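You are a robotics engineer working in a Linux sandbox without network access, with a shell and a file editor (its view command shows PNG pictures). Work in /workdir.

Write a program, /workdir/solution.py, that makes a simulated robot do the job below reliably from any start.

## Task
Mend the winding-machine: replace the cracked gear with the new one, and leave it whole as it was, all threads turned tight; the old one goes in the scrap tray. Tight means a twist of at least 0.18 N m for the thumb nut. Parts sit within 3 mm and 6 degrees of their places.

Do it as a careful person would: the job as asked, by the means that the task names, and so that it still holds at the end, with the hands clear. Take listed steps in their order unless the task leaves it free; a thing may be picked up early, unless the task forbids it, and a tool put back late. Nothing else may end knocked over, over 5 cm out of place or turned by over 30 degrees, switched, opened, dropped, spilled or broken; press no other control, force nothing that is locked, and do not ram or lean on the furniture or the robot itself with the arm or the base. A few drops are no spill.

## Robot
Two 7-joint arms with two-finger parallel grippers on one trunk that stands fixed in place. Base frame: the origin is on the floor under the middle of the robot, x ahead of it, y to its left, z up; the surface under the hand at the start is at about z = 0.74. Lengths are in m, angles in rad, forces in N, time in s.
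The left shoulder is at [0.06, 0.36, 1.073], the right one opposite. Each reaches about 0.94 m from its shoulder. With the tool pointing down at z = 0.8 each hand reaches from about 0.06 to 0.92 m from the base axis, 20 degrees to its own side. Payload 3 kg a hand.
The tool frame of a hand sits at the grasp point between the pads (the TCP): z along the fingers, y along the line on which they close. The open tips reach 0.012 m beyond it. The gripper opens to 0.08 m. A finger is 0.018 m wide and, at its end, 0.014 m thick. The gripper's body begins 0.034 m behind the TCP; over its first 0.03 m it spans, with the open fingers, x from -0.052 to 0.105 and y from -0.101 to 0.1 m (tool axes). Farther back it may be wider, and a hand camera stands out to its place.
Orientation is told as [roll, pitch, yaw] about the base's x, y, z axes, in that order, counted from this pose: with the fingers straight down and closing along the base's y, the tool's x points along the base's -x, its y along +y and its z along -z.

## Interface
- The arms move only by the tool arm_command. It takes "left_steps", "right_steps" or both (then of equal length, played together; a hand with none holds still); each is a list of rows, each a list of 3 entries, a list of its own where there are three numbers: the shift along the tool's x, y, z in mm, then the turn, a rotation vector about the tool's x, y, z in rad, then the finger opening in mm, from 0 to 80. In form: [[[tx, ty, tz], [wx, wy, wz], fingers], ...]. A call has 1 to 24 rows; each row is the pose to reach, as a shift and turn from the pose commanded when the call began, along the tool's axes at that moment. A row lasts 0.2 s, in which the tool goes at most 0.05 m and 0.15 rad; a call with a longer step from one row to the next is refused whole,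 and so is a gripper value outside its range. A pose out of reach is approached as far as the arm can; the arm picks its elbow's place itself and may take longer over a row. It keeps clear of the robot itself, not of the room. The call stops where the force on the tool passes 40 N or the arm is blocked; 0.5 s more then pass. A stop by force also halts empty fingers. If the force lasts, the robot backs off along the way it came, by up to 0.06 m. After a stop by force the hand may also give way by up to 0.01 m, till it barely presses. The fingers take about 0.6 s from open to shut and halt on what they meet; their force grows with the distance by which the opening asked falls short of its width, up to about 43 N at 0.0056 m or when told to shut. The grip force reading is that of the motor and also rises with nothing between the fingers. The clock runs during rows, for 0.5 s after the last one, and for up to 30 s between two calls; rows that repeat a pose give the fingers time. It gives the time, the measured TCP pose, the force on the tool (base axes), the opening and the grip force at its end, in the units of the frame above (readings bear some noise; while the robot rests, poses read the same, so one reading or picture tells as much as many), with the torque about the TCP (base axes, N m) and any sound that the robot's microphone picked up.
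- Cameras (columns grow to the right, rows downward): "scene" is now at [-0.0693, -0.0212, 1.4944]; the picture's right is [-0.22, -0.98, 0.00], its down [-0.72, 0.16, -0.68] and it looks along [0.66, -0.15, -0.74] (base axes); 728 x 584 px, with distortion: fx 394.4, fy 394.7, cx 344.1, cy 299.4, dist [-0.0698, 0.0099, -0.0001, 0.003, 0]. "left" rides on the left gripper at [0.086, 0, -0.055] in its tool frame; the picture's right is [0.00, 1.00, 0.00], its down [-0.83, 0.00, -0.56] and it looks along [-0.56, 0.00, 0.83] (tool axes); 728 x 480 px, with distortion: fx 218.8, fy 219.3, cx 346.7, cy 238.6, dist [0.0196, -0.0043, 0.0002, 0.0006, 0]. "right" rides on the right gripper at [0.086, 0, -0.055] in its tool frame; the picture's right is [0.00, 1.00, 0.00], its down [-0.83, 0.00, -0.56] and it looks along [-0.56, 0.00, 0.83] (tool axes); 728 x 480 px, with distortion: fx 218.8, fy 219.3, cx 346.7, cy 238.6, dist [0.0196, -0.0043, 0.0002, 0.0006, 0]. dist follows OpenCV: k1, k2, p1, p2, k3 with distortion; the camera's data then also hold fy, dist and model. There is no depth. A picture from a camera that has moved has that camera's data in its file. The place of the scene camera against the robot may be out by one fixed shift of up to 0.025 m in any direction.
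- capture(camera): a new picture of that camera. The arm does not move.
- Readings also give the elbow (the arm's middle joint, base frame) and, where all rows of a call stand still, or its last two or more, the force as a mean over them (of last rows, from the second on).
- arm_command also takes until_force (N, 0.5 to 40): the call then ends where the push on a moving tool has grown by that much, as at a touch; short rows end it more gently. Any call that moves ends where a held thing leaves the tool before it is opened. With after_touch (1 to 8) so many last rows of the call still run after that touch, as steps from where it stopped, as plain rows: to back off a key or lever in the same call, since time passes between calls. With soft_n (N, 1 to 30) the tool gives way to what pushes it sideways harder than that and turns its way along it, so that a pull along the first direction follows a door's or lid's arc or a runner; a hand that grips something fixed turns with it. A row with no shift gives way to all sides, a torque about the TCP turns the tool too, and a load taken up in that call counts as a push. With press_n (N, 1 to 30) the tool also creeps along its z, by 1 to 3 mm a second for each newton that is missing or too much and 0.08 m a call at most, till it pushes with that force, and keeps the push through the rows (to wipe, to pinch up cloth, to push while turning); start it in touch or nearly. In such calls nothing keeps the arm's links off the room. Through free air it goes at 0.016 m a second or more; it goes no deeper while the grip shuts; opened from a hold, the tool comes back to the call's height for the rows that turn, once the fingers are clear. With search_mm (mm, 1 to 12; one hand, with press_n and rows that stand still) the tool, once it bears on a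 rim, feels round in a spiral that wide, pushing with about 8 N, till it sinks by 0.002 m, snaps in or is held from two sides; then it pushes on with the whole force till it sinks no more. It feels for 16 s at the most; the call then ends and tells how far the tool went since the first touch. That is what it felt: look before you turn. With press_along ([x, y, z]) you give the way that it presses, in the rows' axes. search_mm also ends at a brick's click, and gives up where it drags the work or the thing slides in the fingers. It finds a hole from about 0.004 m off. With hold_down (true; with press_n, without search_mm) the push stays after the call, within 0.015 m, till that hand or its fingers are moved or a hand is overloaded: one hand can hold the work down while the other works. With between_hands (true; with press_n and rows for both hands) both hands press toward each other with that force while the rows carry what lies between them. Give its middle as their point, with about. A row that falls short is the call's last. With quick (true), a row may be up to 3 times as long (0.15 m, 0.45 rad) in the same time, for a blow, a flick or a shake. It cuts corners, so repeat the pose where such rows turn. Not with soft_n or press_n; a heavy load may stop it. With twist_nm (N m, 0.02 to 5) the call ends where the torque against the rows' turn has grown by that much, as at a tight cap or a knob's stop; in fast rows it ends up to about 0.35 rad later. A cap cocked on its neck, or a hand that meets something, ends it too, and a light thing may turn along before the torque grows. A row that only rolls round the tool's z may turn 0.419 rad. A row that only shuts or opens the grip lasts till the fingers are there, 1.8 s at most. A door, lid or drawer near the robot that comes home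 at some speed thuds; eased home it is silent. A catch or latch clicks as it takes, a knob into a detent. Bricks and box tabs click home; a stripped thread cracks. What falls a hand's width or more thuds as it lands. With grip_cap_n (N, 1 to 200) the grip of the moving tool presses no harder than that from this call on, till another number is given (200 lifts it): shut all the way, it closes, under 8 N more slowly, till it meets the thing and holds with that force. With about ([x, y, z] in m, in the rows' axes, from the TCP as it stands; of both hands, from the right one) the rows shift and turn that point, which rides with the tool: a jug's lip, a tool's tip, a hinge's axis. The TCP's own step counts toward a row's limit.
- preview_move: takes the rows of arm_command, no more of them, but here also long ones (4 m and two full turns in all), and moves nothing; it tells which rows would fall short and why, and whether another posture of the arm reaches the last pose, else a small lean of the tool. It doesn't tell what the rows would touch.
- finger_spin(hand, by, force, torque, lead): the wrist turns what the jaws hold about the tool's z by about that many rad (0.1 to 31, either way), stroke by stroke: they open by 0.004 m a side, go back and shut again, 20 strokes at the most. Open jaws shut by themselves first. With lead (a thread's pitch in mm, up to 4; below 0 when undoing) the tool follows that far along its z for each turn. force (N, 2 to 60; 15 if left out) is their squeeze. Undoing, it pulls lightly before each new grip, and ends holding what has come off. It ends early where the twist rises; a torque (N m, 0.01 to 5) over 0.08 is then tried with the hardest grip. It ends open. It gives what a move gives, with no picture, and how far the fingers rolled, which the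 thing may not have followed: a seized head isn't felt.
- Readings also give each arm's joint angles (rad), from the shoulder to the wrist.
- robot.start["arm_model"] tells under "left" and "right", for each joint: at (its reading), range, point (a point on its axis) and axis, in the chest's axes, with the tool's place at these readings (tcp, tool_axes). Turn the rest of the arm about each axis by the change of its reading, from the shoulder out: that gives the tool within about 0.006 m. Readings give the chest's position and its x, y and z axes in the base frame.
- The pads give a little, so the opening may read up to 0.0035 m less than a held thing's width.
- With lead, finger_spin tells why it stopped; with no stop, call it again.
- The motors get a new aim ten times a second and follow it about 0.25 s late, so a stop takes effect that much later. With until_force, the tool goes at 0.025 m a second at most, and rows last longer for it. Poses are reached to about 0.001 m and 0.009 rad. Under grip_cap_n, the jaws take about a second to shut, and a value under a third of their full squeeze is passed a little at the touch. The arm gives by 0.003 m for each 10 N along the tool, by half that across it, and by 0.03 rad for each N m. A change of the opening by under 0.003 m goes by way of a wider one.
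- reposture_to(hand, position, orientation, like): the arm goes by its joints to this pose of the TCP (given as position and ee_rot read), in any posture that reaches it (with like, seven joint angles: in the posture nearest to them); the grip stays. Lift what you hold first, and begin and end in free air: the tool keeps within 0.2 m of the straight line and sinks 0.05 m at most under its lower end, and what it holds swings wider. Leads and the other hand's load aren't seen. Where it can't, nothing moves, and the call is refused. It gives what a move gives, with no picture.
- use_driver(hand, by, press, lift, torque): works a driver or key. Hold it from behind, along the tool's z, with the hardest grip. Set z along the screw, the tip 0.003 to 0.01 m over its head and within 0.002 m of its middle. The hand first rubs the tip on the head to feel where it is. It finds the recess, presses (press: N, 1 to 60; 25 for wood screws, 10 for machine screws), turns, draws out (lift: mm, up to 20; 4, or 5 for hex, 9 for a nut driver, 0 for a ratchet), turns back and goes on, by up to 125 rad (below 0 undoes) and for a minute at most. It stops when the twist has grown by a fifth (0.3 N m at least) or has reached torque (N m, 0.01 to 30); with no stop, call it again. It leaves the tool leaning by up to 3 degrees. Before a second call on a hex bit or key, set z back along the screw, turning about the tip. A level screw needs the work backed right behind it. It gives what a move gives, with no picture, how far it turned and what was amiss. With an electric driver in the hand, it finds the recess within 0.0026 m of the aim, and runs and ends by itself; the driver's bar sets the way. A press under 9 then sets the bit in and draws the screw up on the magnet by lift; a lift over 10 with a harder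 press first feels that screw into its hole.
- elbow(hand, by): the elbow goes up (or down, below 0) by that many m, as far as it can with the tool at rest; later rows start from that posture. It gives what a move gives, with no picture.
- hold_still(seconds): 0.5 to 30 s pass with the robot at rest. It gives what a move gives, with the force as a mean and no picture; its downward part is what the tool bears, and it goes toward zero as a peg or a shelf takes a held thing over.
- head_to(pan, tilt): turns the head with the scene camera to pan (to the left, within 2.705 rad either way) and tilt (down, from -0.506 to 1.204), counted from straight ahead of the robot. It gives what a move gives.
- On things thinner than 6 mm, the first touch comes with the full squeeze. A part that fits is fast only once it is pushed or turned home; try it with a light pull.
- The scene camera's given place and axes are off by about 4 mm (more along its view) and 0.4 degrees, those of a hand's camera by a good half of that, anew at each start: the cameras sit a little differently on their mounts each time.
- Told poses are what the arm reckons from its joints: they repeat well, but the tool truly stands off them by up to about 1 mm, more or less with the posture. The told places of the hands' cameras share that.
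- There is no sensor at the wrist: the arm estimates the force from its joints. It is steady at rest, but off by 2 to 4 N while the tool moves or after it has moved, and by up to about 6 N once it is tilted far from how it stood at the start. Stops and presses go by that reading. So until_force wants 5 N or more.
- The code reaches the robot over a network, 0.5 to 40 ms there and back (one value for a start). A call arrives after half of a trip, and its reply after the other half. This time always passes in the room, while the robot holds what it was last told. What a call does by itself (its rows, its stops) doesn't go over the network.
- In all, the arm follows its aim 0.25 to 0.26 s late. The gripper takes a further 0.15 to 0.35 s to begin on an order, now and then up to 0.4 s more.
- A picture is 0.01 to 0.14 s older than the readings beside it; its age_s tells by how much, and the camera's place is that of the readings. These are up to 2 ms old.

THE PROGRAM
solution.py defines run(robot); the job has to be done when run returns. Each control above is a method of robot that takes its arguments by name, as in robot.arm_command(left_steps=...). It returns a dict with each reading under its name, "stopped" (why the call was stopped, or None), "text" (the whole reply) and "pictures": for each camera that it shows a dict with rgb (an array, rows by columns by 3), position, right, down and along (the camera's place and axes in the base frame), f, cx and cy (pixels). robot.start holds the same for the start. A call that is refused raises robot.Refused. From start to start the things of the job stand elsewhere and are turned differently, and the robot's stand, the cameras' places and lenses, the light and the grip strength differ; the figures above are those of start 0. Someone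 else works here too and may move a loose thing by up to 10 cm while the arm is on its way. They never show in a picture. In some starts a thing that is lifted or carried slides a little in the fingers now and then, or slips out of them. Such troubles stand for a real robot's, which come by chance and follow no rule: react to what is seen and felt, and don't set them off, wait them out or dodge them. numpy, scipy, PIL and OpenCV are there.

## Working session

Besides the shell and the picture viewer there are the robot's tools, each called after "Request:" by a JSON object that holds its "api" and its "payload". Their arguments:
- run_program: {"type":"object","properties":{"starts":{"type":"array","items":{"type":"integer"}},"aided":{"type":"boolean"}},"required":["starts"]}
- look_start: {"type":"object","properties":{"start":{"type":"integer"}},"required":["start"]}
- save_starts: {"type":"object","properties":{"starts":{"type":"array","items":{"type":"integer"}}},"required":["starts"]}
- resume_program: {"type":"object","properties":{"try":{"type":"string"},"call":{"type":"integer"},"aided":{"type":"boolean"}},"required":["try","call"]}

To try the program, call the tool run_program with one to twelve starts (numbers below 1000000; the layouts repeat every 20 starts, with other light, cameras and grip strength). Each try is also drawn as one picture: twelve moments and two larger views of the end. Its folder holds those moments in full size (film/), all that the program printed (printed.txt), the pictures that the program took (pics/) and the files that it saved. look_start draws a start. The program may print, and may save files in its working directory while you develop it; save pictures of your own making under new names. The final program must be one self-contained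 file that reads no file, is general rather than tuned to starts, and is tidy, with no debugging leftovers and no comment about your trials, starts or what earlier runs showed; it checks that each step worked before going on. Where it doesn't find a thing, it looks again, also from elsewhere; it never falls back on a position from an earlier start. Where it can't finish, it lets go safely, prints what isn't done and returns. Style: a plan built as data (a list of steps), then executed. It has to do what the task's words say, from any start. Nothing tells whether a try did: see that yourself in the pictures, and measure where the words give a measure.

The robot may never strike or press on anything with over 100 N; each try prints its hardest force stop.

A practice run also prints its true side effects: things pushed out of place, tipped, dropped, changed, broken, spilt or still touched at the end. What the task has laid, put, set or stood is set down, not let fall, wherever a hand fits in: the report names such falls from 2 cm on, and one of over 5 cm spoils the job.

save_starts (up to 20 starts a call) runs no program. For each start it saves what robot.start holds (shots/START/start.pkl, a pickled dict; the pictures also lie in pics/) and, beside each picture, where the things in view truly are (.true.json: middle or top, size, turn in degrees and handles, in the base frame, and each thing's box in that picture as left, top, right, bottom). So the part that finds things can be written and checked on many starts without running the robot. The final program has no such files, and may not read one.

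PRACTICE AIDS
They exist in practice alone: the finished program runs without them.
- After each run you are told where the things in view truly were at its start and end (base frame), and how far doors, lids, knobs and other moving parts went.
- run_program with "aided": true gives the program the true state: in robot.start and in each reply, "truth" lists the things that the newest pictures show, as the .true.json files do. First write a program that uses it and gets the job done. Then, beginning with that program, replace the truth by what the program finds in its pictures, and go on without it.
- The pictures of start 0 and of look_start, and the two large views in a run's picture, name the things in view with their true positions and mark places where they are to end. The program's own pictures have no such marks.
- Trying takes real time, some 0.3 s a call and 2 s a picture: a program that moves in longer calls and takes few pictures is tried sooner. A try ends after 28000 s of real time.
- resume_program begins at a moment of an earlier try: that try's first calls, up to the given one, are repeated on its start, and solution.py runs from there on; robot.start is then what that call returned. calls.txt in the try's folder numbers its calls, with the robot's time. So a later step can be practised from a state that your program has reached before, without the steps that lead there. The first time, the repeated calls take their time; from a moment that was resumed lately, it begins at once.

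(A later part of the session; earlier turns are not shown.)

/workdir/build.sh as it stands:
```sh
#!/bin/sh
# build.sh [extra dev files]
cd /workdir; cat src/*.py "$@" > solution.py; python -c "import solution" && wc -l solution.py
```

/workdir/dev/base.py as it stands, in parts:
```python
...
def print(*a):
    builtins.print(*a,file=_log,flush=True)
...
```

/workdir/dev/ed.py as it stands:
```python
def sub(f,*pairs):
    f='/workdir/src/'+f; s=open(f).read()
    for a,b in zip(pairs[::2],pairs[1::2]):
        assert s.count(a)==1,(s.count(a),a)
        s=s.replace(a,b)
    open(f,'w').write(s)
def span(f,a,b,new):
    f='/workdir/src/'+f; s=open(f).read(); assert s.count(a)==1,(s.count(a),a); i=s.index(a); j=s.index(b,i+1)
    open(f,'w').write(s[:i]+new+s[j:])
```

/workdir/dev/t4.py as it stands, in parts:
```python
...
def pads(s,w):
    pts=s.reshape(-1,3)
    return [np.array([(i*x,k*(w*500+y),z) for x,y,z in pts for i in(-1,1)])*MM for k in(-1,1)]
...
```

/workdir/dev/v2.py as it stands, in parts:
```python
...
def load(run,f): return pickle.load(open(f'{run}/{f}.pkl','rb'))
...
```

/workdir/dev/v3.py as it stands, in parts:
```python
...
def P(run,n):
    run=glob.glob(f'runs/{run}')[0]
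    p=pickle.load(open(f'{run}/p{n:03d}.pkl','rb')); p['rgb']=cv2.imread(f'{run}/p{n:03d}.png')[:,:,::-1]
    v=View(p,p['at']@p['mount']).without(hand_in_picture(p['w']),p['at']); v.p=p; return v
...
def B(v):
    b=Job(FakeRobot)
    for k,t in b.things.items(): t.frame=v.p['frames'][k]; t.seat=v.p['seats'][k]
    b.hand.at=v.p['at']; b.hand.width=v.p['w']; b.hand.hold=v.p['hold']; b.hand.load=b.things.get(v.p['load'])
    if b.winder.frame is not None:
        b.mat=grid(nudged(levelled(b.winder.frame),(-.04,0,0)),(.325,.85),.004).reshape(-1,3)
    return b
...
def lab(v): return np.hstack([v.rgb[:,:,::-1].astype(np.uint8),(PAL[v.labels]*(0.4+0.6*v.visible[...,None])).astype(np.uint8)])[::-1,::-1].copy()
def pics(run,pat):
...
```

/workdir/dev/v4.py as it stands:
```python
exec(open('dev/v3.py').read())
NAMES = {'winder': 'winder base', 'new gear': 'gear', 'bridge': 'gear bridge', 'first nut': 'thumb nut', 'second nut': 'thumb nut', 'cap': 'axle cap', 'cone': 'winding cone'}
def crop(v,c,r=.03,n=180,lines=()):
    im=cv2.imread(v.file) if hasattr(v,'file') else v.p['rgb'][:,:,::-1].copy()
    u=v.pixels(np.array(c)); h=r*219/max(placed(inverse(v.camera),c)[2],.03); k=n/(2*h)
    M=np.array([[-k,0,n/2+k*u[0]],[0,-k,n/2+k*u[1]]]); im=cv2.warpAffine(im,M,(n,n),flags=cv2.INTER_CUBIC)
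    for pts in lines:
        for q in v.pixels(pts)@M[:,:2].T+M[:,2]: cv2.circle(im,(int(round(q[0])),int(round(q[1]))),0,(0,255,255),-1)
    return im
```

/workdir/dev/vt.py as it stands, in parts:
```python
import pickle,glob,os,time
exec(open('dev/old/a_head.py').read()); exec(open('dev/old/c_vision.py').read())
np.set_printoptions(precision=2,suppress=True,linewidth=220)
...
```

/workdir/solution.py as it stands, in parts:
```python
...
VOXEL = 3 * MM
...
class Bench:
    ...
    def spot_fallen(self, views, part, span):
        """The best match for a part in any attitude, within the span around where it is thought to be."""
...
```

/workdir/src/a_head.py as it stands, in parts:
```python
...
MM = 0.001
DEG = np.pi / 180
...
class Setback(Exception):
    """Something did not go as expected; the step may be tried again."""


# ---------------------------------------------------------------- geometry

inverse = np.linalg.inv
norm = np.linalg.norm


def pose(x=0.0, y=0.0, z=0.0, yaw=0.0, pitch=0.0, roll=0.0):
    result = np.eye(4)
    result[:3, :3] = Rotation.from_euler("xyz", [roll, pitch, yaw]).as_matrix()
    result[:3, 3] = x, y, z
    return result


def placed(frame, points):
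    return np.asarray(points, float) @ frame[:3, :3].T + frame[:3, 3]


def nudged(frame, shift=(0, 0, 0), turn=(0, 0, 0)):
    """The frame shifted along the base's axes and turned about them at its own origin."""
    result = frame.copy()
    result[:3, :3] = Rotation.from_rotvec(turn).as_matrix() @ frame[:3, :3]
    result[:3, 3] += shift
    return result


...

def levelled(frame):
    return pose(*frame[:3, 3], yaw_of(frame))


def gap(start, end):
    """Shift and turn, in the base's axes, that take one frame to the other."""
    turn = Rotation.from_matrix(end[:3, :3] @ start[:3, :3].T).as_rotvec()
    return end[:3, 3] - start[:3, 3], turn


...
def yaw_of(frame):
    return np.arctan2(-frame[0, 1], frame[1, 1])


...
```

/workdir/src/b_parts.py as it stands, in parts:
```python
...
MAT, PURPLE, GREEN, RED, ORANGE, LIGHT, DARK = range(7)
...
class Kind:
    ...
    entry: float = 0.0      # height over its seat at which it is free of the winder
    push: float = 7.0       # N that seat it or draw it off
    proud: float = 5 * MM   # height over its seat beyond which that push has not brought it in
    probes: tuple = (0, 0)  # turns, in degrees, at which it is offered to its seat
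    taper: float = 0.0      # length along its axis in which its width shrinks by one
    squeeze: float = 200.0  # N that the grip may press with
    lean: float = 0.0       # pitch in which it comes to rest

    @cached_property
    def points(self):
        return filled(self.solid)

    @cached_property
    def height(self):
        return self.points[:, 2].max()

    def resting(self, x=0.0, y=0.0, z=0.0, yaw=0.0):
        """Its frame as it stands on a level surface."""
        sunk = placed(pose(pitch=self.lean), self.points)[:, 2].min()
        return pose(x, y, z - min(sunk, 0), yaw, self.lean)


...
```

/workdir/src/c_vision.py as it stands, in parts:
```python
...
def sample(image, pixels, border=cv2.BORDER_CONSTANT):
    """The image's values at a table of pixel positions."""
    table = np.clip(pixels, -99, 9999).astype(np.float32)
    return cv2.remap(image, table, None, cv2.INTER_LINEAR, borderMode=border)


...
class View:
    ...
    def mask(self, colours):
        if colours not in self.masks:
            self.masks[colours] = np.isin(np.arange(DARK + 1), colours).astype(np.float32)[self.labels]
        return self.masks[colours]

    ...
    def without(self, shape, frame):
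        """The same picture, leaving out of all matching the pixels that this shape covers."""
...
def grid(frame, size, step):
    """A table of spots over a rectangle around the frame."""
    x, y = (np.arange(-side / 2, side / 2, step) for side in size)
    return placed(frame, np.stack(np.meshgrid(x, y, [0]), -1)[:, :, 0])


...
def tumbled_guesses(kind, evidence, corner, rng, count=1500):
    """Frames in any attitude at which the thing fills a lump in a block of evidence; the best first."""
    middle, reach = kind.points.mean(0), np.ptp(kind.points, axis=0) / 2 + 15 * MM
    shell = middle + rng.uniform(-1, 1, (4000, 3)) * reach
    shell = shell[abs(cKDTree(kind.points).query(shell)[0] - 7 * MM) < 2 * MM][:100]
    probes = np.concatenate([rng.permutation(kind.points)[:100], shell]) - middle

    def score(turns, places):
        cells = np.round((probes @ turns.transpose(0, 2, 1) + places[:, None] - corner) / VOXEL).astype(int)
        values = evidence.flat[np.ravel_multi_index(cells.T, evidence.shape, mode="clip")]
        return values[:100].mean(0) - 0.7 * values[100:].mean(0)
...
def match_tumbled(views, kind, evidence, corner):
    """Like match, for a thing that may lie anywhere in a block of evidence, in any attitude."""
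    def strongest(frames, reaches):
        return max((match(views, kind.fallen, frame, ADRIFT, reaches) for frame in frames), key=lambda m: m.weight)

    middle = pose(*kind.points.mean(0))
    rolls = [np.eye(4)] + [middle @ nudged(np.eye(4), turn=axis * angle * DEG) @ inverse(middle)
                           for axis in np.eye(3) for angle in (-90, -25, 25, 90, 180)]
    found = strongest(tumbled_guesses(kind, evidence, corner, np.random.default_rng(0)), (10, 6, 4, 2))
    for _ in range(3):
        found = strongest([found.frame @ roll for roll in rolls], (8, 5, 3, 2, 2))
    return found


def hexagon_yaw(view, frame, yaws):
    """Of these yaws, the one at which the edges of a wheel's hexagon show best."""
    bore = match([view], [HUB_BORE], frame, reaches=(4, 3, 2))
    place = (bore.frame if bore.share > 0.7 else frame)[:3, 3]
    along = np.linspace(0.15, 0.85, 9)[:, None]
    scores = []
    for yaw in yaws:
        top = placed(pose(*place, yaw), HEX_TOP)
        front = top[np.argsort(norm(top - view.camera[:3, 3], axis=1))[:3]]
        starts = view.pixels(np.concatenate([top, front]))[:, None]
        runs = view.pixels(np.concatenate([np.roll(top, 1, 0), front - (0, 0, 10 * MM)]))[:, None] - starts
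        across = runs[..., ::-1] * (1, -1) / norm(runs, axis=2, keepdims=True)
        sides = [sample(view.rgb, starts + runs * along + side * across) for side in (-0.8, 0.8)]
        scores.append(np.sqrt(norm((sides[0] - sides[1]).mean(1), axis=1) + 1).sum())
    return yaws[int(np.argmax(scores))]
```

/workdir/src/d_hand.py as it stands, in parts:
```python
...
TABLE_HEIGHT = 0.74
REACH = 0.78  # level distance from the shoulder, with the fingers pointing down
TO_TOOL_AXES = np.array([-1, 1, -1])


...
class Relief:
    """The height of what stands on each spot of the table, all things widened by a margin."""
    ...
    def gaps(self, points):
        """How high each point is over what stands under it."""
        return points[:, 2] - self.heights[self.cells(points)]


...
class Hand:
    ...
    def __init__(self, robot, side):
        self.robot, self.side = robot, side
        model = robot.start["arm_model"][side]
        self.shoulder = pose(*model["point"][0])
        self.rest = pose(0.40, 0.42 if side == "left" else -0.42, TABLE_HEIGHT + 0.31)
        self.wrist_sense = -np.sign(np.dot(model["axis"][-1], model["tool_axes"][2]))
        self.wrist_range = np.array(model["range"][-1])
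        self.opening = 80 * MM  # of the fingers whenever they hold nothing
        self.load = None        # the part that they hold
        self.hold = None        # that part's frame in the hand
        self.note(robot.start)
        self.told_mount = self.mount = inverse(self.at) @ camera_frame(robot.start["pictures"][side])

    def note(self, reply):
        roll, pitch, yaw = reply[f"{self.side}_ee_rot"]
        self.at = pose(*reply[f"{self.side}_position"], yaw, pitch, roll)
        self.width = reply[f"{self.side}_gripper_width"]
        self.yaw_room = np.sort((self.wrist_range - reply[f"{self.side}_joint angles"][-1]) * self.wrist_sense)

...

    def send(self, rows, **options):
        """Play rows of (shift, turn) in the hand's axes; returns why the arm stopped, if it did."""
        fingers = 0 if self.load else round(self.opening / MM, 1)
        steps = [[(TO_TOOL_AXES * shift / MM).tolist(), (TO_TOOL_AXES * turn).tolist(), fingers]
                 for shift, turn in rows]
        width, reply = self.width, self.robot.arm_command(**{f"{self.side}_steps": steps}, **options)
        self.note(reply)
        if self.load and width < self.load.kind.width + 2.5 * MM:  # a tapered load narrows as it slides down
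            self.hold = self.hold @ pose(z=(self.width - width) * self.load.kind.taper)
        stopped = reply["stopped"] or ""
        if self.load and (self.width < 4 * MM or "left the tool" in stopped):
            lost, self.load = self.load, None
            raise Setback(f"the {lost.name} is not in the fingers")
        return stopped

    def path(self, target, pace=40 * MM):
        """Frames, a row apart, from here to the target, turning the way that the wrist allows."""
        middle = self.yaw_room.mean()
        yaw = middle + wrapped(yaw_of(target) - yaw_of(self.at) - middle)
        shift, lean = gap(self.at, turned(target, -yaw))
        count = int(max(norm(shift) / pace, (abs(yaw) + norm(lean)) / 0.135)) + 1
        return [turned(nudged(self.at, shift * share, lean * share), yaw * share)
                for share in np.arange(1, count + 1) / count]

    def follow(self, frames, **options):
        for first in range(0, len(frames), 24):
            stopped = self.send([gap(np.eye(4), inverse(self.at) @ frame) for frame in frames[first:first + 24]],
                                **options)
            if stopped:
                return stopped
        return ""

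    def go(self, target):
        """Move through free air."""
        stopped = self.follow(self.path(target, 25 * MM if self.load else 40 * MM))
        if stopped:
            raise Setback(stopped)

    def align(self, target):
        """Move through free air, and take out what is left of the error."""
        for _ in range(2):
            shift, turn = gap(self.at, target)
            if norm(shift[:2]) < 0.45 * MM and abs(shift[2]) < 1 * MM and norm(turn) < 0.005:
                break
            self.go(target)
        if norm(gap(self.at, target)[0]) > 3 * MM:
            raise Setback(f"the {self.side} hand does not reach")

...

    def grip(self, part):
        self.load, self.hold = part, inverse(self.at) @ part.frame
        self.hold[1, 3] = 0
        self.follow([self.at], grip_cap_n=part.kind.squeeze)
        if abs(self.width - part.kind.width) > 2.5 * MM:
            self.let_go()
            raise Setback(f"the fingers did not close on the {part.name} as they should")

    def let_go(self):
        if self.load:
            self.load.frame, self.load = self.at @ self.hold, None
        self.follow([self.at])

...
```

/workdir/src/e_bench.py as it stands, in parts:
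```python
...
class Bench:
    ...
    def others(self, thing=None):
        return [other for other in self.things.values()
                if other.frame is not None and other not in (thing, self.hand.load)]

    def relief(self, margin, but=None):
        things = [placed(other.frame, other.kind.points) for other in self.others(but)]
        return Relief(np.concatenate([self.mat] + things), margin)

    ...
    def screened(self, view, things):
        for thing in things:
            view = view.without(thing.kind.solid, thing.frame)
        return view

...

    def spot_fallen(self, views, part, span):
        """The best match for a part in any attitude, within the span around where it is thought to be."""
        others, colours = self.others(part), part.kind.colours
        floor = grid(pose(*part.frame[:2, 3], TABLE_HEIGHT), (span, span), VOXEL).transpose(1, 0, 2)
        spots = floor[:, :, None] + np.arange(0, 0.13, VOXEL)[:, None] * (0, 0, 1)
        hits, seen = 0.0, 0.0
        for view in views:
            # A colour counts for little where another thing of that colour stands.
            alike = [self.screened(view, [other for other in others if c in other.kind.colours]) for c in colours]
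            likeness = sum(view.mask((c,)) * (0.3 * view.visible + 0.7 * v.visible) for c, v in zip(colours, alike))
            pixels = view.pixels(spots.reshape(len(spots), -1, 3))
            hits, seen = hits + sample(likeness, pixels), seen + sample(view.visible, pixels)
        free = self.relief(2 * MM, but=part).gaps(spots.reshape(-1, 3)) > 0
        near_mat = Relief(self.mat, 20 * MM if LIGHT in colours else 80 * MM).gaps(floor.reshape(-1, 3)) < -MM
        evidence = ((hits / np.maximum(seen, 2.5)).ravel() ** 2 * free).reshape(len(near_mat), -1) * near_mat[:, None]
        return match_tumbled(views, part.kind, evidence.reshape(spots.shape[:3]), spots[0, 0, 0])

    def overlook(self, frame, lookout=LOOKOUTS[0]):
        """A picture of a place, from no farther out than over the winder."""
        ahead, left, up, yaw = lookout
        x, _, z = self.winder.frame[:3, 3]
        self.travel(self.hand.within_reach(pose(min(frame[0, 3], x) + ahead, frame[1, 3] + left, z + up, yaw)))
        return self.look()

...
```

```bash
cd /workdir && cat dev/events.py | head -40; for r in 26 32 34 37; do echo "== $r"; grep -n -B4 -m1 'not in the fingers' runs/013_start$r/log.txt | cut -c1-260; done; cat dev/old/src_013/d_hand.py | sed -n 20,60p
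```

```text
import sys,json,numpy as np
from scipy.spatial.transform import Rotation as Rot
R0=np.diag([-1.,1.,-1.])
np.set_printoptions(precision=1,suppress=True,linewidth=200)
PARTS=('gear','cracked gear','gear bridge','crank','winding cone','axle cap','thumb nut','scrap tray','pinion','winder base')
for run in sys.argv[1:]:
    print('==',run); prev=None; held={'left':None,'right':None}; last={}
    for line in open(run+'/trace.jsonl'):
        o=json.loads(line)
        if 'time_s' not in o or 'truth' not in o: continue
        T=[t for t in o['truth'] if t['name'] in PARTS and 'centre' in t]; inhand=[]
        for h in ('left','right'):
            p=np.array(o[h+'_position']); R=Rot.from_euler('xyz',o[h+'_ee_rot']).as_matrix()@R0
            if o[h+'_grip_force']>10 and T:
                t=min([t for t in T if t['name'] not in('winder base','scrap tray')] or T,key=lambda t:np.linalg.norm(np.array(t['centre'])-p+[0,0,0.01]))
                if held[h]: t=min([x for x in T if x['name']==held[h][0]] or [t],key=lambda t:np.linalg.norm(np.array(t['centre'])-p))
                rel=R.T@(np.array(t['centre'])-p)*1000; ry=t['yaw']-np.degrees(o[h+'_ee_rot'][2]); inhand.append(t['name'])
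                cur=(t['name'],rel,ry,t['tilt'],o[h+'_gripper_width'])
                if held[h] and (np.linalg.norm(rel-held[h][1])>2.2 or abs((ry-held[h][2]+180)%360-180)>4 or abs(t['tilt']-held[h][3])>2) and not(t['name']=='thumb nut' and np.linalg.norm(rel-held[h][1])<2.2 and t['tilt']<3) and held[h][4]>0.002:
                    print('  inhand',o['time_s'],h,t['name'],held[h][1],'->',rel,'dyaw %.0f'%((ry-held[h][2]+180)%360-180),'tilt',held[h][3],t['tilt'],'w',cur[4],'z',p[2],(o['stopped'] or '')[:120],o.get('heard'))
                held[h]=cur
            else:
                if held[h]: inhand.append(held[h][0])
                held[h]=None
        for t in T:
            n=t['name']
            if n=='thumb nut': continue
            if n in last and n not in inhand and np.linalg.norm(np.array(t['centre'])-last[n][0])>0.008:
                print('  moved',last[n][1],'-',o['time_s'],n,last[n][0],t['centre'],t['yaw'],t['tilt'],'hand',o['right_position'])
            last[n]=(t['centre'],o['time_s'])
        if o.get('heard') and o['heard'] not in('pop','snap'): print('  heard',o['time_s'],o['heard'])
== 26
256- 294.1      . r 2 [-0.9 -1.  33.1] -0.00 0  -> [535.7  36.1 799.2] [ 0.9  0.5 11.2] w24.6 g39 f [-1.4  1.2  0.1] tz -0.14 q7 0.565  
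257- 294.1      PIC 25 right
258- 294.9      . r 1 [-0.6 -0.6 17.8] -0.01 0  -> [536.9  36.6 781.6] [ 1.6  0.9 11.7] w24.9 g0 f [-1.3  0.3  0. ] tz -0.03 q7 0.546  
259- 295.7      . r 9 [ 0.6 -1.1 20.2] 0.00 0 {'until_force': 6} -> [538.9  36.  788.8] [ 1.7  0.5 11.6] w0.0 g29 f [-0.5 -1.1  9.7] tz -0.02 q7 0.546 stopped in row 1 (right hand): the force on the tool changed by as much as was asked; the commanded pose now 
260: 295.7      SETBACK the second nut is not in the fingers
== 32
327- 326.4    > lift
328- 329.0      . r 10 [  0.1  -0.1 -39.5] -0.00 0 {'until_force': 7.0} -> [ 636.1 -150.5  836.6] [ 0.   0.1 90.2] w35.3 g34 f [3.9 0.8 0.3] tz -0.08 q7 -0.988  
329- 329.0    > put_aside
330- 331.4      . r 7 [ -0.2 173.1  -0.4] 0.00 0  -> [ 462.4 -150.7  837.3] [-0.4  0.  90.1] w0.0 g24 f [2.3 1.1 1.7] tz 0.04 q7 -0.881 stopped in row 7 (right hand): the held thing left the tool; the commanded pose is now the measured one 
331: 331.4      SETBACK the bridge is not in the fingers
== 34
354- 376.1    > lift
355- 377.0      . l 2 [ 0. -0. -6.] 0.00 0 {'until_force': 7.0} -> [686.2  41.5 794.5] [-0.4  0.2  0.6] w13.6 g33 f [ 0.5 -1.  -3.3] tz -0.02 q7 0.487  
356- 378.0    . l 1 [  0.1  -0.2 -23.6] -0.00 0  -> [685.5  41.  818.5] [-0.4  0.2  0.6] w13.6 g33 f [ 0.9 -1.1 -1.6] tz 0.02 q7 0.489  
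357- 379.7    . l 6 [-28.2 144.4  -0.7] 0.01 0  -> [712.  185.  819.3] [-0.4 -0.1 -0.1] w0.0 g25 f [ 0.4 -0.5 -0.3] tz 0.15 q7 0.258  
358: 379.7    SETBACK the cracked gear is not in the fingers
== 37
117-  93.0    > lift
118-  95.2      . r 8 [  0.1   0.1 -30. ] -0.00 0 {'until_force': 7.0} -> [ 686.7 -120.2  837.7] [  0.1   0.1 -29.5] w20.4 g0 f [-0.8 -0.4 -1.8] tz -0.24 q7 0.888  
119-  95.2    > put_aside
120-  96.3      . r 8 [   9.9 -188.3   -1.6] 0.01 0  -> [ 675.2 -140.2  838.5] [  0.1   0.1 -29.6] w0.0 g29 f [ 0.6 -0.4 -0.1] tz -0.21 q7 0.866 stopped in row 3 (right hand): the held thing left the tool; the commanded pose is now the measured one 
121:  96.3      SETBACK the crank is not in the fingers
            + finger_pair(opening, [(10, 6, 5), (10, 17, 4), (15, 20, 36), (15, 48, 36), (12, 36, 18)])
            + [block((-17, 60), (-110, 110), (34, 70))])


def hand_boxes(opening):
    """Boxes that together hold the gripper."""
    steps = [(9, 0, 14, -12), (11, 0, 30, 4), (15, 0, 48, 16)]
    fingers = [finger_pair(opening, [(x, inner, z), (x, outer, z)]) for x, inner, outer, z in steps]
    return sum(fingers, [block((-105, 52), (-101, 101), (34, 34))])


def lowest(frame, boxes, obstacles, margin):
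    """The least height of the frame at which these boxes in it, widened by the margin, stay over the obstacles."""
    flat = placed(inverse(levelled(frame)), obstacles)[:, :2]
    under = [np.all((flat > box.min(0)[:2] - margin) & (flat < box.max(0)[:2] + margin), 1) for box in boxes]
    return max(obstacles[these, 2].max(initial=0) - box[:, 2].min() for box, these in zip(boxes, under))


def calibrated(shots, mount, winder=None):
    """The camera's true frame on the hand, and the winder's, from (view, hand frame) with the fingers wide open."""
    error, plate = np.eye(4), np.eye(4) if winder is None else winder
    doubt = (4 * MM,) * 3 + (0.005,) * 3 + (20 * MM,) * 3 + (0.0005, 0.0005, 0.3)
    for reach in (16, 12, 8, 5, 3, 2, 2):
        rows = []
        for view, at in shots:
            view.camera = at @ error @ mount
            sights = [(OPEN_PADS, at, 0)] + ([] if winder is None else [(WINDER.marks[0], plate, 1)])
            for mark, frame, is_plate in sights:
                points, slope, miss, found = view.misfit(mark, frame, reach)
                local = slope @ at[:3, :3]
                by_camera = -np.hstack([local, np.cross(placed(inverse(at), points), local)])
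                by_plate = is_plate * np.hstack([slope, np.cross(points - plate[:3, 3], slope)])
                rows.append((np.hstack([by_camera, by_plate]), miss, found))
        strayed = np.concatenate(gap(np.eye(4), error) + gap(levelled(plate), plate))
        step = robust_step(*map(np.concatenate, zip(*rows)), doubt, strayed, reach)
        error, plate = nudged(error, step[:3], step[3:6]), nudged(plate, step[6:9], step[9:])
    for view, at in shots:
        view.camera = at @ error @ mount
    return error @ mount, levelled(plate)
```

```bash
cd /workdir && grep -h 'X truth' runs/014_*/log.txt | sed -E "s/.*X truth ([0-9]+) .*'name': '([a-z ]+)'.*'centre': (\[[^]]*\]).*'tilt': ([0-9.]+).*/\1 \2 \3 \4/" | cut -c1-120 | sort -k2,3; grep -h 'X preview' runs/014_start0/log.txt | cut -c1-330; grep -h 'X ranges' runs/014_start0/log.txt
```

```text
0 axle cap [0.51, -0.105, 0.797] 48
45 axle cap [0.462, -0.131, 0.76] 90
45 axle cap [0.536, -0.234, 0.76] 90
45 axle cap [0.541, -0.058, 0.757] 0
45 axle cap [0.561, -0.145, 0.76] 90
45 axle cap [0.562, -0.159, 0.76] 90
45 axle cap [0.587, -0.174, 0.784] 0
70 axle cap [0.45, -0.172, 0.76] 90
70 axle cap [0.497, -0.029, 0.76] 90
70 axle cap [0.607, -0.122, 0.76] 90
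0 crank [0.439, -0.19, 0.771] 4
70 crank [0.469, -0.254, 0.771] 97
0 crank [0.473, -0.162, 0.771] 4
45 crank [0.489, -0.198, 0.771] 4
45 crank [0.508, -0.347, 0.771] 4
45 crank [0.511, -0.23, 0.762] 93
45 crank [0.523, -0.206, 0.762] 93
45 crank [0.538, -0.102, 0.771] 4
70 crank [0.594, -0.254, 0.762] 93
0 crank [0.611, -0.173, 0.782] 36
0 winding cone [0.146, -0.14, 0.022] 90
0 winding cone [0.159, -0.403, 0.018] 98
0 winding cone [0.204, -0.082, 0.062] 94
0 winding cone [0.461, -0.092, 0.782] 122
0 winding cone [0.502, 0.063, 0.769] 98
45 winding cone [0.454, -0.44, 0.767] 94
45 winding cone [0.485, -0.247, 0.769] 98
45 winding cone [0.508, -0.405, 0.769] 98
45 winding cone [0.614, -0.203, 0.782] 73
45 winding cone [0.622, -0.133, 0.787] 63
70 winding cone [0.205, -0.286, 0.018] 98
70 winding cone [0.383, 0.206, 0.018] 98
  39.2  X preview 0 -30 {'stopped': None, 'text': 'every row is in reach', 'every row is in reach': ''}
  39.2  X preview 0 50 {'stopped': None, 'text': 'every row is in reach', 'every row is in reach': ''}
  39.2  X preview 0 75 {'stopped': None, 'text': 'every row is in reach', 'every row is in reach': ''}
  39.2  X preview 90 -30 {'stopped': None, 'text': 'every row is in reach', 'every row is in reach': ''}
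  39.2  X preview 90 50 {'stopped': None, 'text': 'every row is in reach', 'every row is in reach': ''}
  39.2  X preview 90 75 {'stopped': None, 'text': 'every row is in reach', 'every row is in reach': ''}
  39.2  X preview 180 -30 {'stopped': None, 'text': 'every row is in reach', 'every row is in reach': ''}
  39.2  X preview 180 50 {'stopped': None, 'text': 'every row is in reach', 'every row is in reach': ''}
  39.2  X preview 180 75 {'stopped': None, 'text': 'every row is in reach', 'every row is in reach': ''}
  39.2  X preview -90 -30 {'stopped': None, 'text': 'every row is in reach', 'every row is in reach': ''}
  39.2  X preview -90 50 {'stopped': None, 'text': 'every row is in reach', 'every row is in reach': ''}
  39.2  X preview -90 75 {'stopped': None, 'text': 'right hand would fall short: row 12 (row 12: joint 5, 7 at its end (1 is at the shoulder); short by 0.005 m and 1.728 rad; another posture of the arm reaches the last pose)', 'right hand would fall short': 'row 12 (row 12: joint 5, 7 at its end (1 is at the shoulder); short by 
  34.9  X ranges [[-2.86234, 2.86234], [-1.72788, 1.72788], [-2.86234, 2.86234], [0.10472, 3.03687], [-2.86234, 2.86234], [-0.57596, 3.12414], [-3.64774, 2.07694]]
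```

```bash
cd /workdir && python - <<'E'
import json,glob,numpy as np
np.set_printoptions(precision=0,suppress=True,linewidth=200)
for s in range(20):
    T={}
    for f in glob.glob(f'shots/{s}/**/*.true.json',recursive=True):
        o=json.load(open(f)); o=o['things'] if isinstance(o,dict) else o
        for t in o:
            if 'centre' in t: T[t['name']]=t
    if not T: continue
    w=np.array(T['winder base']['centre'])
    if s<2: print({k:(v['centre'],v.get('size')) for k,v in T.items() if k not in('gear','cracked gear','gear bridge','crank','winding cone','axle cap','thumb nut','pinion')})
    print(s,w[:2]*1000,T['winder base']['yaw'],*[(k[:8],(np.array(v['centre'])-w)[:2]*1000) for k,v in sorted(T.items()) if k not in('winder base','cracked gear','gear bridge','crank','winding cone','axle cap','thumb nut','pinion')])
E
```

```text
{'winder base': ([0.585, -0.15, 0.782], [0.25, 0.13, 0.062]), 'scrap tray': ([0.61, 0.185, 0.761], [0.15, 0.16, 0.02]), 'project board': ([0.545, -0.15, 0.745], [0.86, 0.33, 0.011]), 'winder leaflet': ([0.842, -0.149, 0.873], [0.42, 0.193, 0.265])}
0 [ 585. -150.] -90.0 ('gear', array([   1., -333.])) ('project ', array([-40.,   0.])) ('scrap tr', array([ 25., 335.])) ('winder l', array([257.,   1.]))
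{'scrap tray': ([0.56, 0.235, 0.761], [0.15, 0.16, 0.02]), 'winder base': ([0.535, -0.1, 0.782], [0.25, 0.13, 0.062]), 'project board': ([0.495, -0.1, 0.745], [0.86, 0.33, 0.011]), 'winder leaflet': ([0.795, -0.115, 0.873], [0.42, 0.193, 0.265])}
1 [ 535. -100.] -90.0 ('gear', array([ -54., -246.])) ('project ', array([-40.,   0.])) ('scrap tr', array([ 25., 335.])) ('winder l', array([260., -15.]))
2 [ 585. -150.] -90.0 ('gear', array([ -28., -281.])) ('project ', array([-40.,   0.])) ('scrap tr', array([ 25., 335.])) ('winder l', array([280.,  63.]))
3 [ 635. -250.] -90.0 ('gear', array([   4., -321.])) ('project ', array([-40.,   0.])) ('scrap tr', array([ 25., 335.]))
4 [ 485. -150.] -90.0 ('gear', array([ -44., -222.])) ('project ', array([-40.,   0.])) ('scrap tr', array([ 25., 335.])) ('winder l', array([294.,   8.]))
5 [ 535. -200.] -90.0 ('gear', array([  54., -234.])) ('project ', array([-40.,   0.])) ('scrap tr', array([ 25., 335.])) ('winder l', array([284., -20.]))
6 [635. -50.] -90.0 ('gear', array([  57., -282.])) ('project ', array([-40.,   0.])) ('scrap tr', array([ 25., 335.])) ('winder l', array([251.,  55.])) ('yellow t', array([ 138., -571.]))
7 [ 685. -150.] -90.0 ('gear', array([  86., -333.])) ('project ', array([-40.,   0.])) ('scrap tr', array([ 25., 335.]))
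8 [ 635. -200.] -90.0 ('gear', array([  53., -267.])) ('project ', array([-40.,   0.])) ('scrap tr', array([ 25., 335.]))
9 [585. -50.] -90.0 ('gear', array([ -11., -274.])) ('project ', array([-40.,   0.])) ('scrap tr', array([ 25., 335.])) ('winder l', array([295., -22.]))
10 [ 485. -100.] -90.0 ('gear', array([ -13., -268.])) ('project ', array([-40.,   0.])) ('scrap tr', array([ 25., 335.])) ('winder l', array([282., -76.]))
11 [ 535. -150.] -90.0 ('gear', array([ -28., -270.])) ('project ', array([-40.,   0.])) ('scrap tr', array([ 25., 335.])) ('striped ', array([480., 494.])) ('winder l', array([261.,  57.]))
12 [ 635. -150.] -90.0 ('gear', array([  36., -305.])) ('project ', array([-40.,   0.])) ('scrap tr', array([ 25., 335.]))
13 [685. -50.] -90.0 ('gear', array([  -3., -226.])) ('project ', array([-40.,   0.])) ('scrap tr', array([ 25., 335.]))
14 [ 685. -150.] -90.0 ('gear', array([ -22., -295.])) ('project ', array([-40.,   0.])) ('scrap tr', array([ 25., 335.]))
15 [ 635. -250.] -90.0 ('gear', array([ -70., -211.])) ('project ', array([-40.,   0.])) ('scrap tr', array([ 25., 335.]))
16 [ 585. -250.] -90.0 ('gear', array([ -44., -304.])) ('project ', array([-40.,   0.])) ('scrap tr', array([ 25., 335.])) ('winder l', array([241.,  63.]))
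17 [ 685. -150.] -90.0 ('gear', array([  16., -306.])) ('project ', array([-40.,   0.])) ('scrap tr', array([ 25., 335.]))
18 [ 635. -150.] -90.0 ('gear', array([  16., -291.])) ('project ', array([-40.,   0.])) ('scrap tr', array([ 25., 335.])) ('winder l', array([259.,  28.]))
19 [ 635. -150.] -90.0 ('gear', array([ -39., -237.])) ('project ', array([-40.,   0.])) ('scrap tr', array([ 25., 335.]))
```

View /workdir/start0/pics/000_scene.png

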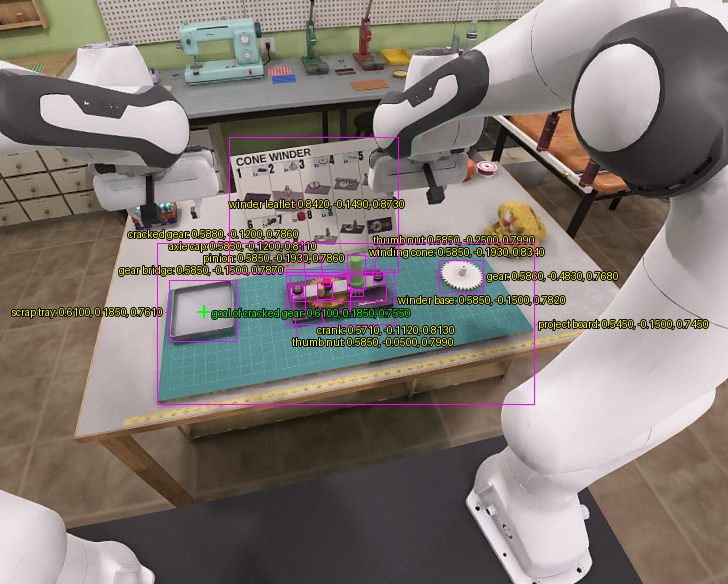

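```bash
cd /workdir && python - <<'E'
exec(open('dev/ed.py').read())
sub('a_head.py','''    """Something did not go as expected; the step may be tried again."""
''','''    """Something did not go as expected; the step may be tried again."""


def astray(thing, words):
    """A setback after which it is not known where, or how, the thing lies."""
    thing.astray = True
    return Setback(f"the {thing.name} {words}")
''','''def levelled(frame):''','''def turned_up(direction):
    """The frame, turned as little as can be, in which this direction points up."""
    axis = np.cross(direction, (0, 0, 1))
    return nudged(np.eye(4), turn=axis / (norm(axis) + 1e-12) * np.arctan2(norm(axis), direction[2]))


def levelled(frame):''')
sub('b_parts.py','''    def resting(self''','''    @cached_property
    def middle(self):
        return self.points.mean(0)

    @cached_property
    def corners(self):
        return self.points[ConvexHull(self.points).vertices]

    def resting(self''')
sub('c_vision.py','''    middle, reach = kind.points.mean(0), np.ptp''','''    middle, reach = kind.middle, np.ptp''','middle = pose(*kind.points.mean(0))','middle = pose(*kind.middle)',
'''        across = runs[..., ::-1]''','''        normals = runs[..., ::-1]''','side * across)','side * normals)')

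sub('d_hand.py','''TO_TOOL_AXES = np.array([-1, 1, -1])
''','''FULL_GRIP = 8 * MM  # by which the opening asked falls short of the width held
TO_TOOL_AXES = np.array([-1, 1, -1])
''',
'''        self.hold = None        # that part's frame in the hand
''','''        self.hold = None        # that part's frame in the hand
        self.grasp = None       # and its width between the pads
''',
'''        self.width = reply[f"{self.side}_gripper_width"]
''','''        self.width, self.squeeze = reply[f"{self.side}_gripper_width"], reply[f"{self.side}_grip_force"]
''')
span('d_hand.py','    def send(self','    def path(self','''    def steps(self, rows):
        """The robot's form of rows of (shift, turn) in the hand's axes."""
        fingers = round((self.grasp - FULL_GRIP if self.load else self.opening) / MM, 1)
        return {f"{self.side}_steps": [[(TO_TOOL_AXES * shift / MM).tolist(), (TO_TOOL_AXES * turn).tolist(), fingers]
                                       for shift, turn in rows]}

    def rows(self, frames):
        return [gap(np.eye(4), inverse(self.at) @ frame) for frame in frames]

    def send(self, rows, **options):
        """Play rows, and watch over the load; returns why the arm stopped, if it did."""
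        width, reply = self.width, self.robot.arm_command(**self.steps(rows), **options)
        self.note(reply)
        stopped, part = reply["stopped"] or "", self.load
        if part and self.squeeze < 3:  # slack fingers: stay put until it shows whether they still hold it
            self.note(self.robot.hold_still(seconds=1))
        if part and (self.width < self.grasp - 6 * MM or "left the tool" in stopped):
            part.frame, self.load = self.at @ self.hold, None
            raise astray(part, "is not in the fingers")
        if part and width < self.grasp + 2.5 * MM:  # a tapered load narrows as it slides down
            self.hold = self.hold @ pose(z=(self.width - width) * part.kind.taper)
        return stopped

''')
sub('d_hand.py','''            stopped = self.send([gap(np.eye(4), inverse(self.at) @ frame) for frame in frames[first:first + 24]],
                                **options)
''','''            stopped = self.send(self.rows(frames[first:first + 24]), **options)
''','''    def go(self, target):
        """Move through free air."""
        stopped = self.follow(self.path(target, 25 * MM if self.load else 40 * MM))
        if stopped:
            raise Setback(stopped)
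''','''    def can_go(self, target):
        frames = self.path(target)
        frames = frames[::-(len(frames) // 24 + 1)][::-1]
        return "would fall short" not in self.robot.preview_move(**self.steps(self.rows(frames)))["text"]

    def fly(self, frames):
        """Move through free air."""
        stopped = self.follow(frames)
        if stopped:
            raise Setback(stopped)

    def go(self, target):
        self.fly(self.path(target, 25 * MM if self.load else 40 * MM))
''','''        """Move through free air, and take out what is left of the error."""''','''        """Go to the target, and take out what is left of the error."""''')
span('d_hand.py','    def grip(self','    def let_go','''    def pinch(self, part, width, hold):
        self.load, self.grasp, self.hold = part, width, hold
        self.follow([self.at], grip_cap_n=part.kind.squeeze)
        if abs(self.width - width) > 2.5 * MM:
            self.let_go()
            raise astray(part, "does not lie between the fingers as it should")

    def grip(self, part):
        """Pinch an upright part in the usual way, which draws it to the middle between the pads."""
        hold = inverse(self.at) @ part.frame
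        hold[1, 3] = 0
        self.pinch(part, part.kind.width, hold)

''')
E
sed -n '/def travel/,$p' src/e_bench.py | head -3; grep -h "sta.*short\|fell short\|falls short\|out of reach" runs/0*/log.txt | grep -v 'X preview' | cut -c1-300 | head; grep -h 'X touch\|X fail' runs/014_*/log.txt | awk '{print $3,$4,$5,$6,$7,$8}' | sort -k3,3n -k2,2n | uniq | tr '\n' ';'
```

```text
    def travel(self, target, opening=None):
        """Rise, cross and sink to the target, no higher than what stands in the way asks for."""
        hand, obstacles = self.hand, self.obstacles()
touch 0 -30 True h 24.1;touch 0 -30 True h 24.7;touch 0 -22 True h 21.2;touch -40 0 True h 23.4;touch -40 0 True h 23.9;touch -40 0 True h 24.1;touch -40 0 True h 24.3;touch -32 0 True h 15.5;touch -26 0 True h 14.8;touch -26 0 True h 15.3;touch -26 0 True h 15.6;touch 0 0 True h 12.0;touch 0 0 True h 12.4;touch 0 0 True h 12.5;touch 0 0 True h 12.6;touch 25 0 True h 15.0;touch 25 0 True h 15.2;touch 35 0 True h 15.0;touch 35 0 True h 15.3;touch 35 0 True h 15.4;touch 35 0 True h 15.5;touch 35 0 True h 15.6;touch 42 0 True h 15.1;touch 48 0 True h 14.4;touch 48 0 True h 14.8;touch 48 0 True h 15.1;touch 55 0 True h 16.2;touch 55 0 True h 16.3;touch 55 0 True h 16.6;touch 55 0 True h 16.9;touch 62 0 True h 24.1;touch 62 0 True h 24.6;touch 62 0 True h 25.2;touch 70 0 True h 33.0;touch 70 0 True h 33.1;touch 70 0 True h 33.5;touch 70 0 True h 33.6;touch 80 0 True h 43.4;touch -18 15 True h 20.5;touch -18 15 True h 20.8;touch -18 15 True h 20.9;touch 0 15 True h 18.7;touch 0 15 True h 18.9;touch 0 15 True h 19.0;touch 0 15 True h 19.5;touch 35 15 True h 20.6;touch 0 22 True h 21.4;touch 0 22 True h 21.5;touch 0 22 True h 21.7;touch 0 22 True h 21.9;touch 0 30 True h 32.7;touch 0 30 True h 32.8;
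```

```bash
cd /workdir && ./build.sh && (timeout 560 python dev/t15.py far cone cap crank 2>&1 | tail -40)
```

```text
1332 solution.py
014_start0 cone 0.6 err [-0.3 -0.2  0.6] tilt 97/98 share 0.91 w 0.51 5s
014_start0 cap 0.6 err [ 1.3  0.1 -0.3] tilt 91/90 share 1.00 w 0.60 4s
014_start0 crank 0.6 err [-128.4  -98.9   -5. ] tilt 94/4 share 0.40 w 0.00 6s
014_start1 cone 0.6 err [ 0.3 -0.5  0.7] tilt 122/122 share 0.98 w 0.58 5s
014_start1 cap 0.6 err [ 0.  -0.4 -0.4] tilt 48/48 share 0.97 w 0.57 4s
014_start1 crank 0.6 err [-118.1 -182.3    6.8] tilt 113/4 share 0.31 w -0.27 6s
014_start14 cone 0.6 err [ 0.  -0.6  0.4] tilt 63/63 share 0.96 w 0.56 5s
014_start14 cap 0.6 err [ 0.3 -0.2  0.6] tilt 89/90 share 0.70 w 0.61 4s
014_start14 crank 0.6 err [-150.2  -88.7  -17.2] tilt 74/36 share 0.38 w -0.06 6s
014_start19 cap 0.6 err [0.5 0.7 0.9] tilt 105/90 share 0.72 w 0.64 4s
014_start19 crank 0.6 err [-99.5 -37.   16.7] tilt 89/93 share 0.42 w 0.06 5s
014_start3 cone 0.6 err [-0.6  0.4  0.1] tilt 99/98 share 0.94 w 0.54 4s
014_start3 cap 0.6 err [-0.3  0.1 -0.6] tilt 86/90 share 0.93 w 0.53 3s
014_start3 crank 0.6 err [ 0.9 -0.4 -0.2] tilt 3/4 share 0.93 w 1.58 5s
014_start5 cap 0.6 err [-0.9 -0.1  0.3] tilt 89/90 share 0.97 w 0.57 3s
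014_start5 crank 0.6 err [-159.7  -84.8   -3.1] tilt 82/97 share 0.40 w 0.00 5s
014_start6 cone 0.6 err [0.2 1.  1.2] tilt 98/98 share 0.96 w 0.56 5s
014_start6 cap 0.6 err [0.4 1.1 1.1] tilt 2/0 share 0.95 w 0.55 4s
014_start6 crank 0.6 err [-133.4 -121.8  -35.8] tilt 108/4 share 0.36 w -0.13 6s
014_start7 cone 0.6 err [-0.1  0.5  0.4] tilt 73/73 share 0.95 w 0.55 5s
014_start7 cap 0.6 err [-0.6  0.6  1.4] tilt 93/90 share 0.99 w 0.59 4s
014_start7 crank 0.6 err [0.6 1.8 3.1] tilt 90/93 share 0.69 w 0.87 6s
014_start8 cone 0.6 err [-1.2  0.5  0.6] tilt 94/94 share 0.82 w 0.42 4s
014_start8 cap 0.6 err [-0.2  0.7  1.4] tilt 3/0 share 0.95 w 0.55 4s
014_start8 crank 0.6 err [-0.1 -0.4  0.5] tilt 95/93 share 0.84 w 1.33 6s
014_start9 cap 0.6 err [-1.   0.5 -0.2] tilt 90/90 share 1.00 w 0.60 3s
014_start9 crank 0.6 err [-102.1 -209.6   13.6] tilt 97/4 share 0.32 w -0.23 6s
```

```bash
cd /workdir && cat > dev/t16.py <<'E'
exec(open('dev/v4.py').read())
import sys
out=[]
def fake(views,kind,evidence,corner):
    global EV,CO; EV,CO=evidence,corner
import solution
solution.match_tumbled=fake; match_tumbled=fake
for r in ('014_start0','014_start1','014_start14','014_start19'):
    V=[P(r,n) for n in pics(r,'X far crank')]; b=B(V[0]); part=b.things['crank']
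    part.frame=pose(*np.mean([v.p['at'][:3,3] for v in V],0)); b.spot_fallen(V,part,.6)
    t=[t for v in V for t in v.p['truth'] if t['name']=='crank' and 'centre' in t][-1]
    im=cv2.cvtColor((EV.max(2)*255).astype(np.uint8),cv2.COLOR_GRAY2BGR); c=((np.array(t['centre'])-CO)/VOXEL).astype(int)
    cv2.circle(im,(int(c[1]),int(c[0])),14,(0,0,255),1)
    out.append(cv2.resize(im[::-1,::-1],(364,364),interpolation=cv2.INTER_NEAREST))
cv2.imwrite('v/c.png',np.vstack([np.hstack(out),lab(V[1])]))
E
python dev/t16.py
```

```text
(no output)
```

View /workdir/v/c.png

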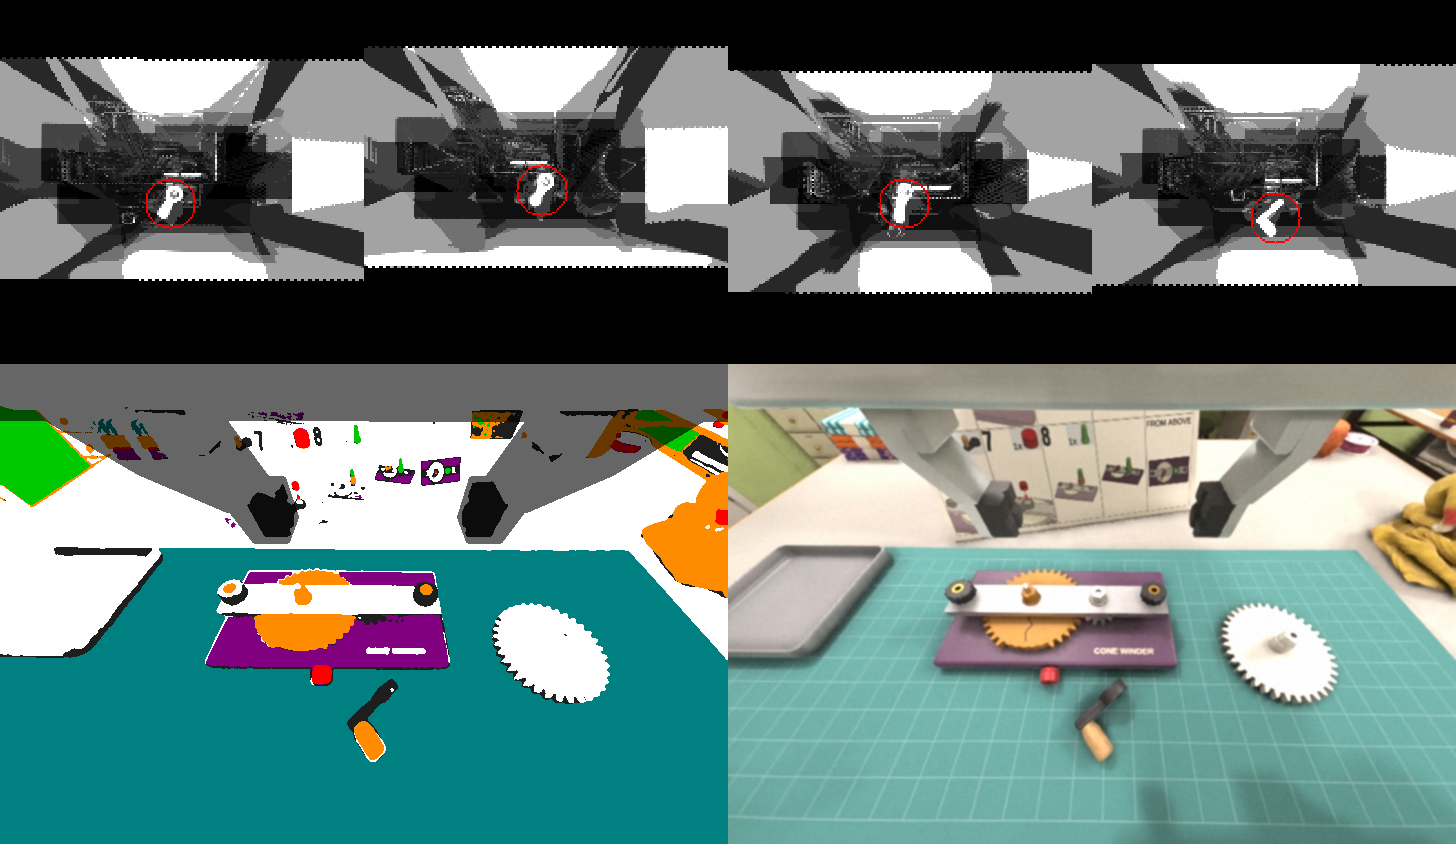

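```bash
cd /workdir && python - <<'E'
exec(open('dev/ed.py').read())
span('e_bench.py','    def spot_fallen','    def overlook','''    def likeness(self, view, part):
        """How much each pixel speaks for a part: little where the table or another thing has its colour."""
        likeness, over_mat = 0.0, 1 - view.without([self.mat], pose()).visible
        for colour in part.kind.colours:
            telling = self.screened(view, [other for other in self.others(part) if colour in other.kind.colours])
            weight = 0.3 * view.visible + 0.7 * telling.visible * (over_mat if colour == LIGHT else 1)
            likeness = likeness + weight * view.mask((colour,))
        return likeness

    def spot_fallen(self, views, part, span):
        """The best match for a part in any attitude, within the span around where it is thought to be."""
        floor = grid(pose(*placed(part.frame, part.kind.middle)[:2], TABLE_HEIGHT), (span, span), VOXEL)
        spots = floor.transpose(1, 0, 2)[:, :, None] + np.arange(0, 0.13, VOXEL)[:, None] * (0, 0, 1)
        hits, seen = 0.0, 0.0
        for view in views:
            pixels = view.pixels(spots.reshape(len(spots), -1, 3))
            hits, seen = hits + sample(self.likeness(view, part), pixels), seen + sample(view.visible, pixels)
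        free = self.relief(2 * MM, but=part).gaps(spots.reshape(-1, 3)) > 0
        near_mat = Relief(self.mat, 80 * MM).gaps(spots[:, :, 0].reshape(-1, 3)) < -MM
        evidence = ((hits / np.maximum(seen, 2.5)).ravel() ** 2 * free).reshape(len(near_mat), -1) * near_mat[:, None]
        return match_tumbled(views, part.kind, evidence.reshape(spots.shape[:3]), spots[0, 0, 0])

''')
E
./build.sh && (timeout 280 python dev/t15.py far crank > /tmp/a.txt 2>&1 & timeout 280 python dev/t15.py real; wait; cat /tmp/a.txt)
```

```text
1337 solution.py
013_start26 second nut 0.5 err [0.4 0.4 0.7] tilt 85/90 share 0.78 w 1.14 7s
013_start32 bridge 0.5 err [ 0.1 -0.3  0.8] tilt 75/105 share 0.83 w 1.30 7s
013_start34 cracked gear 0.5 err [-2.5  0.4  1. ] tilt 13/12 share 0.62 w 0.44 22s
013_start37 crank 0.5 err [ 249.5 -307.5   50.6] tilt 151/42 share 0.49 w 0.28 6s
014_start0 crank 0.6 err [ 1.9 -0.9  0.2] tilt 4/4 share 0.85 w 1.36 7s
014_start1 crank 0.6 err [ 1.3 -0.7  0.7] tilt 4/4 share 0.84 w 1.31 7s
014_start14 crank 0.6 err [-174.3 -131.   -44.5] tilt 75/36 share 0.43 w 0.08 6s
014_start19 crank 0.6 err [ 0.4 -0.5  1.2] tilt 91/93 share 0.83 w 1.29 7s
014_start3 crank 0.6 err [ 0.9 -0.4 -0.2] tilt 3/4 share 0.92 w 1.57 7s
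014_start5 crank 0.6 err [-0.4  0.3  1. ] tilt 96/97 share 0.75 w 1.04 7s
014_start6 crank 0.6 err [0.7 1.1 0.2] tilt 3/4 share 0.86 w 1.37 7s
014_start7 crank 0.6 err [0.8 1.6 3.1] tilt 91/93 share 0.69 w 0.87 7s
014_start8 crank 0.6 err [-0.1 -0.4  0.4] tilt 95/93 share 0.84 w 1.31 7s
014_start9 crank 0.6 err [ 0.8  0.8 -1.3] tilt 3/4 share 0.89 w 1.46 7s
```

```bash
cd /workdir && cat > dev/t17.py <<'E'
exec(open('dev/v4.py').read())
rows=[]
for r,ns,name,R in (('014_start14',pics('014_start14','X far crank'),'crank',.06),('013_start37',[17,18,19,20],'crank',.06),('013_start32',[36,37,38,39],'gear bridge',.14)):
    V=[P(r,n) for n in ns]; t=[t for v in V for t in v.p['truth'] if t['name']==name and 'centre' in t][-1]
    print(r,[(np.round(v.p['at'][:3,3],3),round(yaw_of(v.p['at'])/DEG)) for v in V],t['centre'],t['tilt'])
    rows.append(np.hstack([crop(v,t['centre'],R,300) for v in V]))
cv2.imwrite('v/c.png',np.vstack(rows))
E
python dev/t17.py; grep -c PIC runs/013_start37/log.txt
```

```text
014_start14 [(array([ 0.65, -0.18,  0.93]), -70), (array([ 0.65, -0.18,  0.93]), 0), (array([ 0.65, -0.18,  0.93]), 90), (array([ 0.65, -0.18,  0.93]), -180)] [0.611, -0.173, 0.782] 36
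013_start37 [(array([ 0.73, -0.15,  0.9 ]), 0), (array([ 0.69, -0.12,  0.86]), -30), (array([ 0.73, -0.12,  0.9 ]), 0), (array([ 0.73, -0.15,  0.9 ]), 0)] [0.65, -0.111, 0.809] 42
013_start32 [(array([ 0.68, -0.15,  0.9 ]), 0), (array([ 0.57, -0.15,  0.95]), 0), (array([ 0.64, -0.15,  0.93]), 90), (array([ 0.64, -0.15,  0.93]), -180)] [0.56, -0.15, 0.769] 105
23
```

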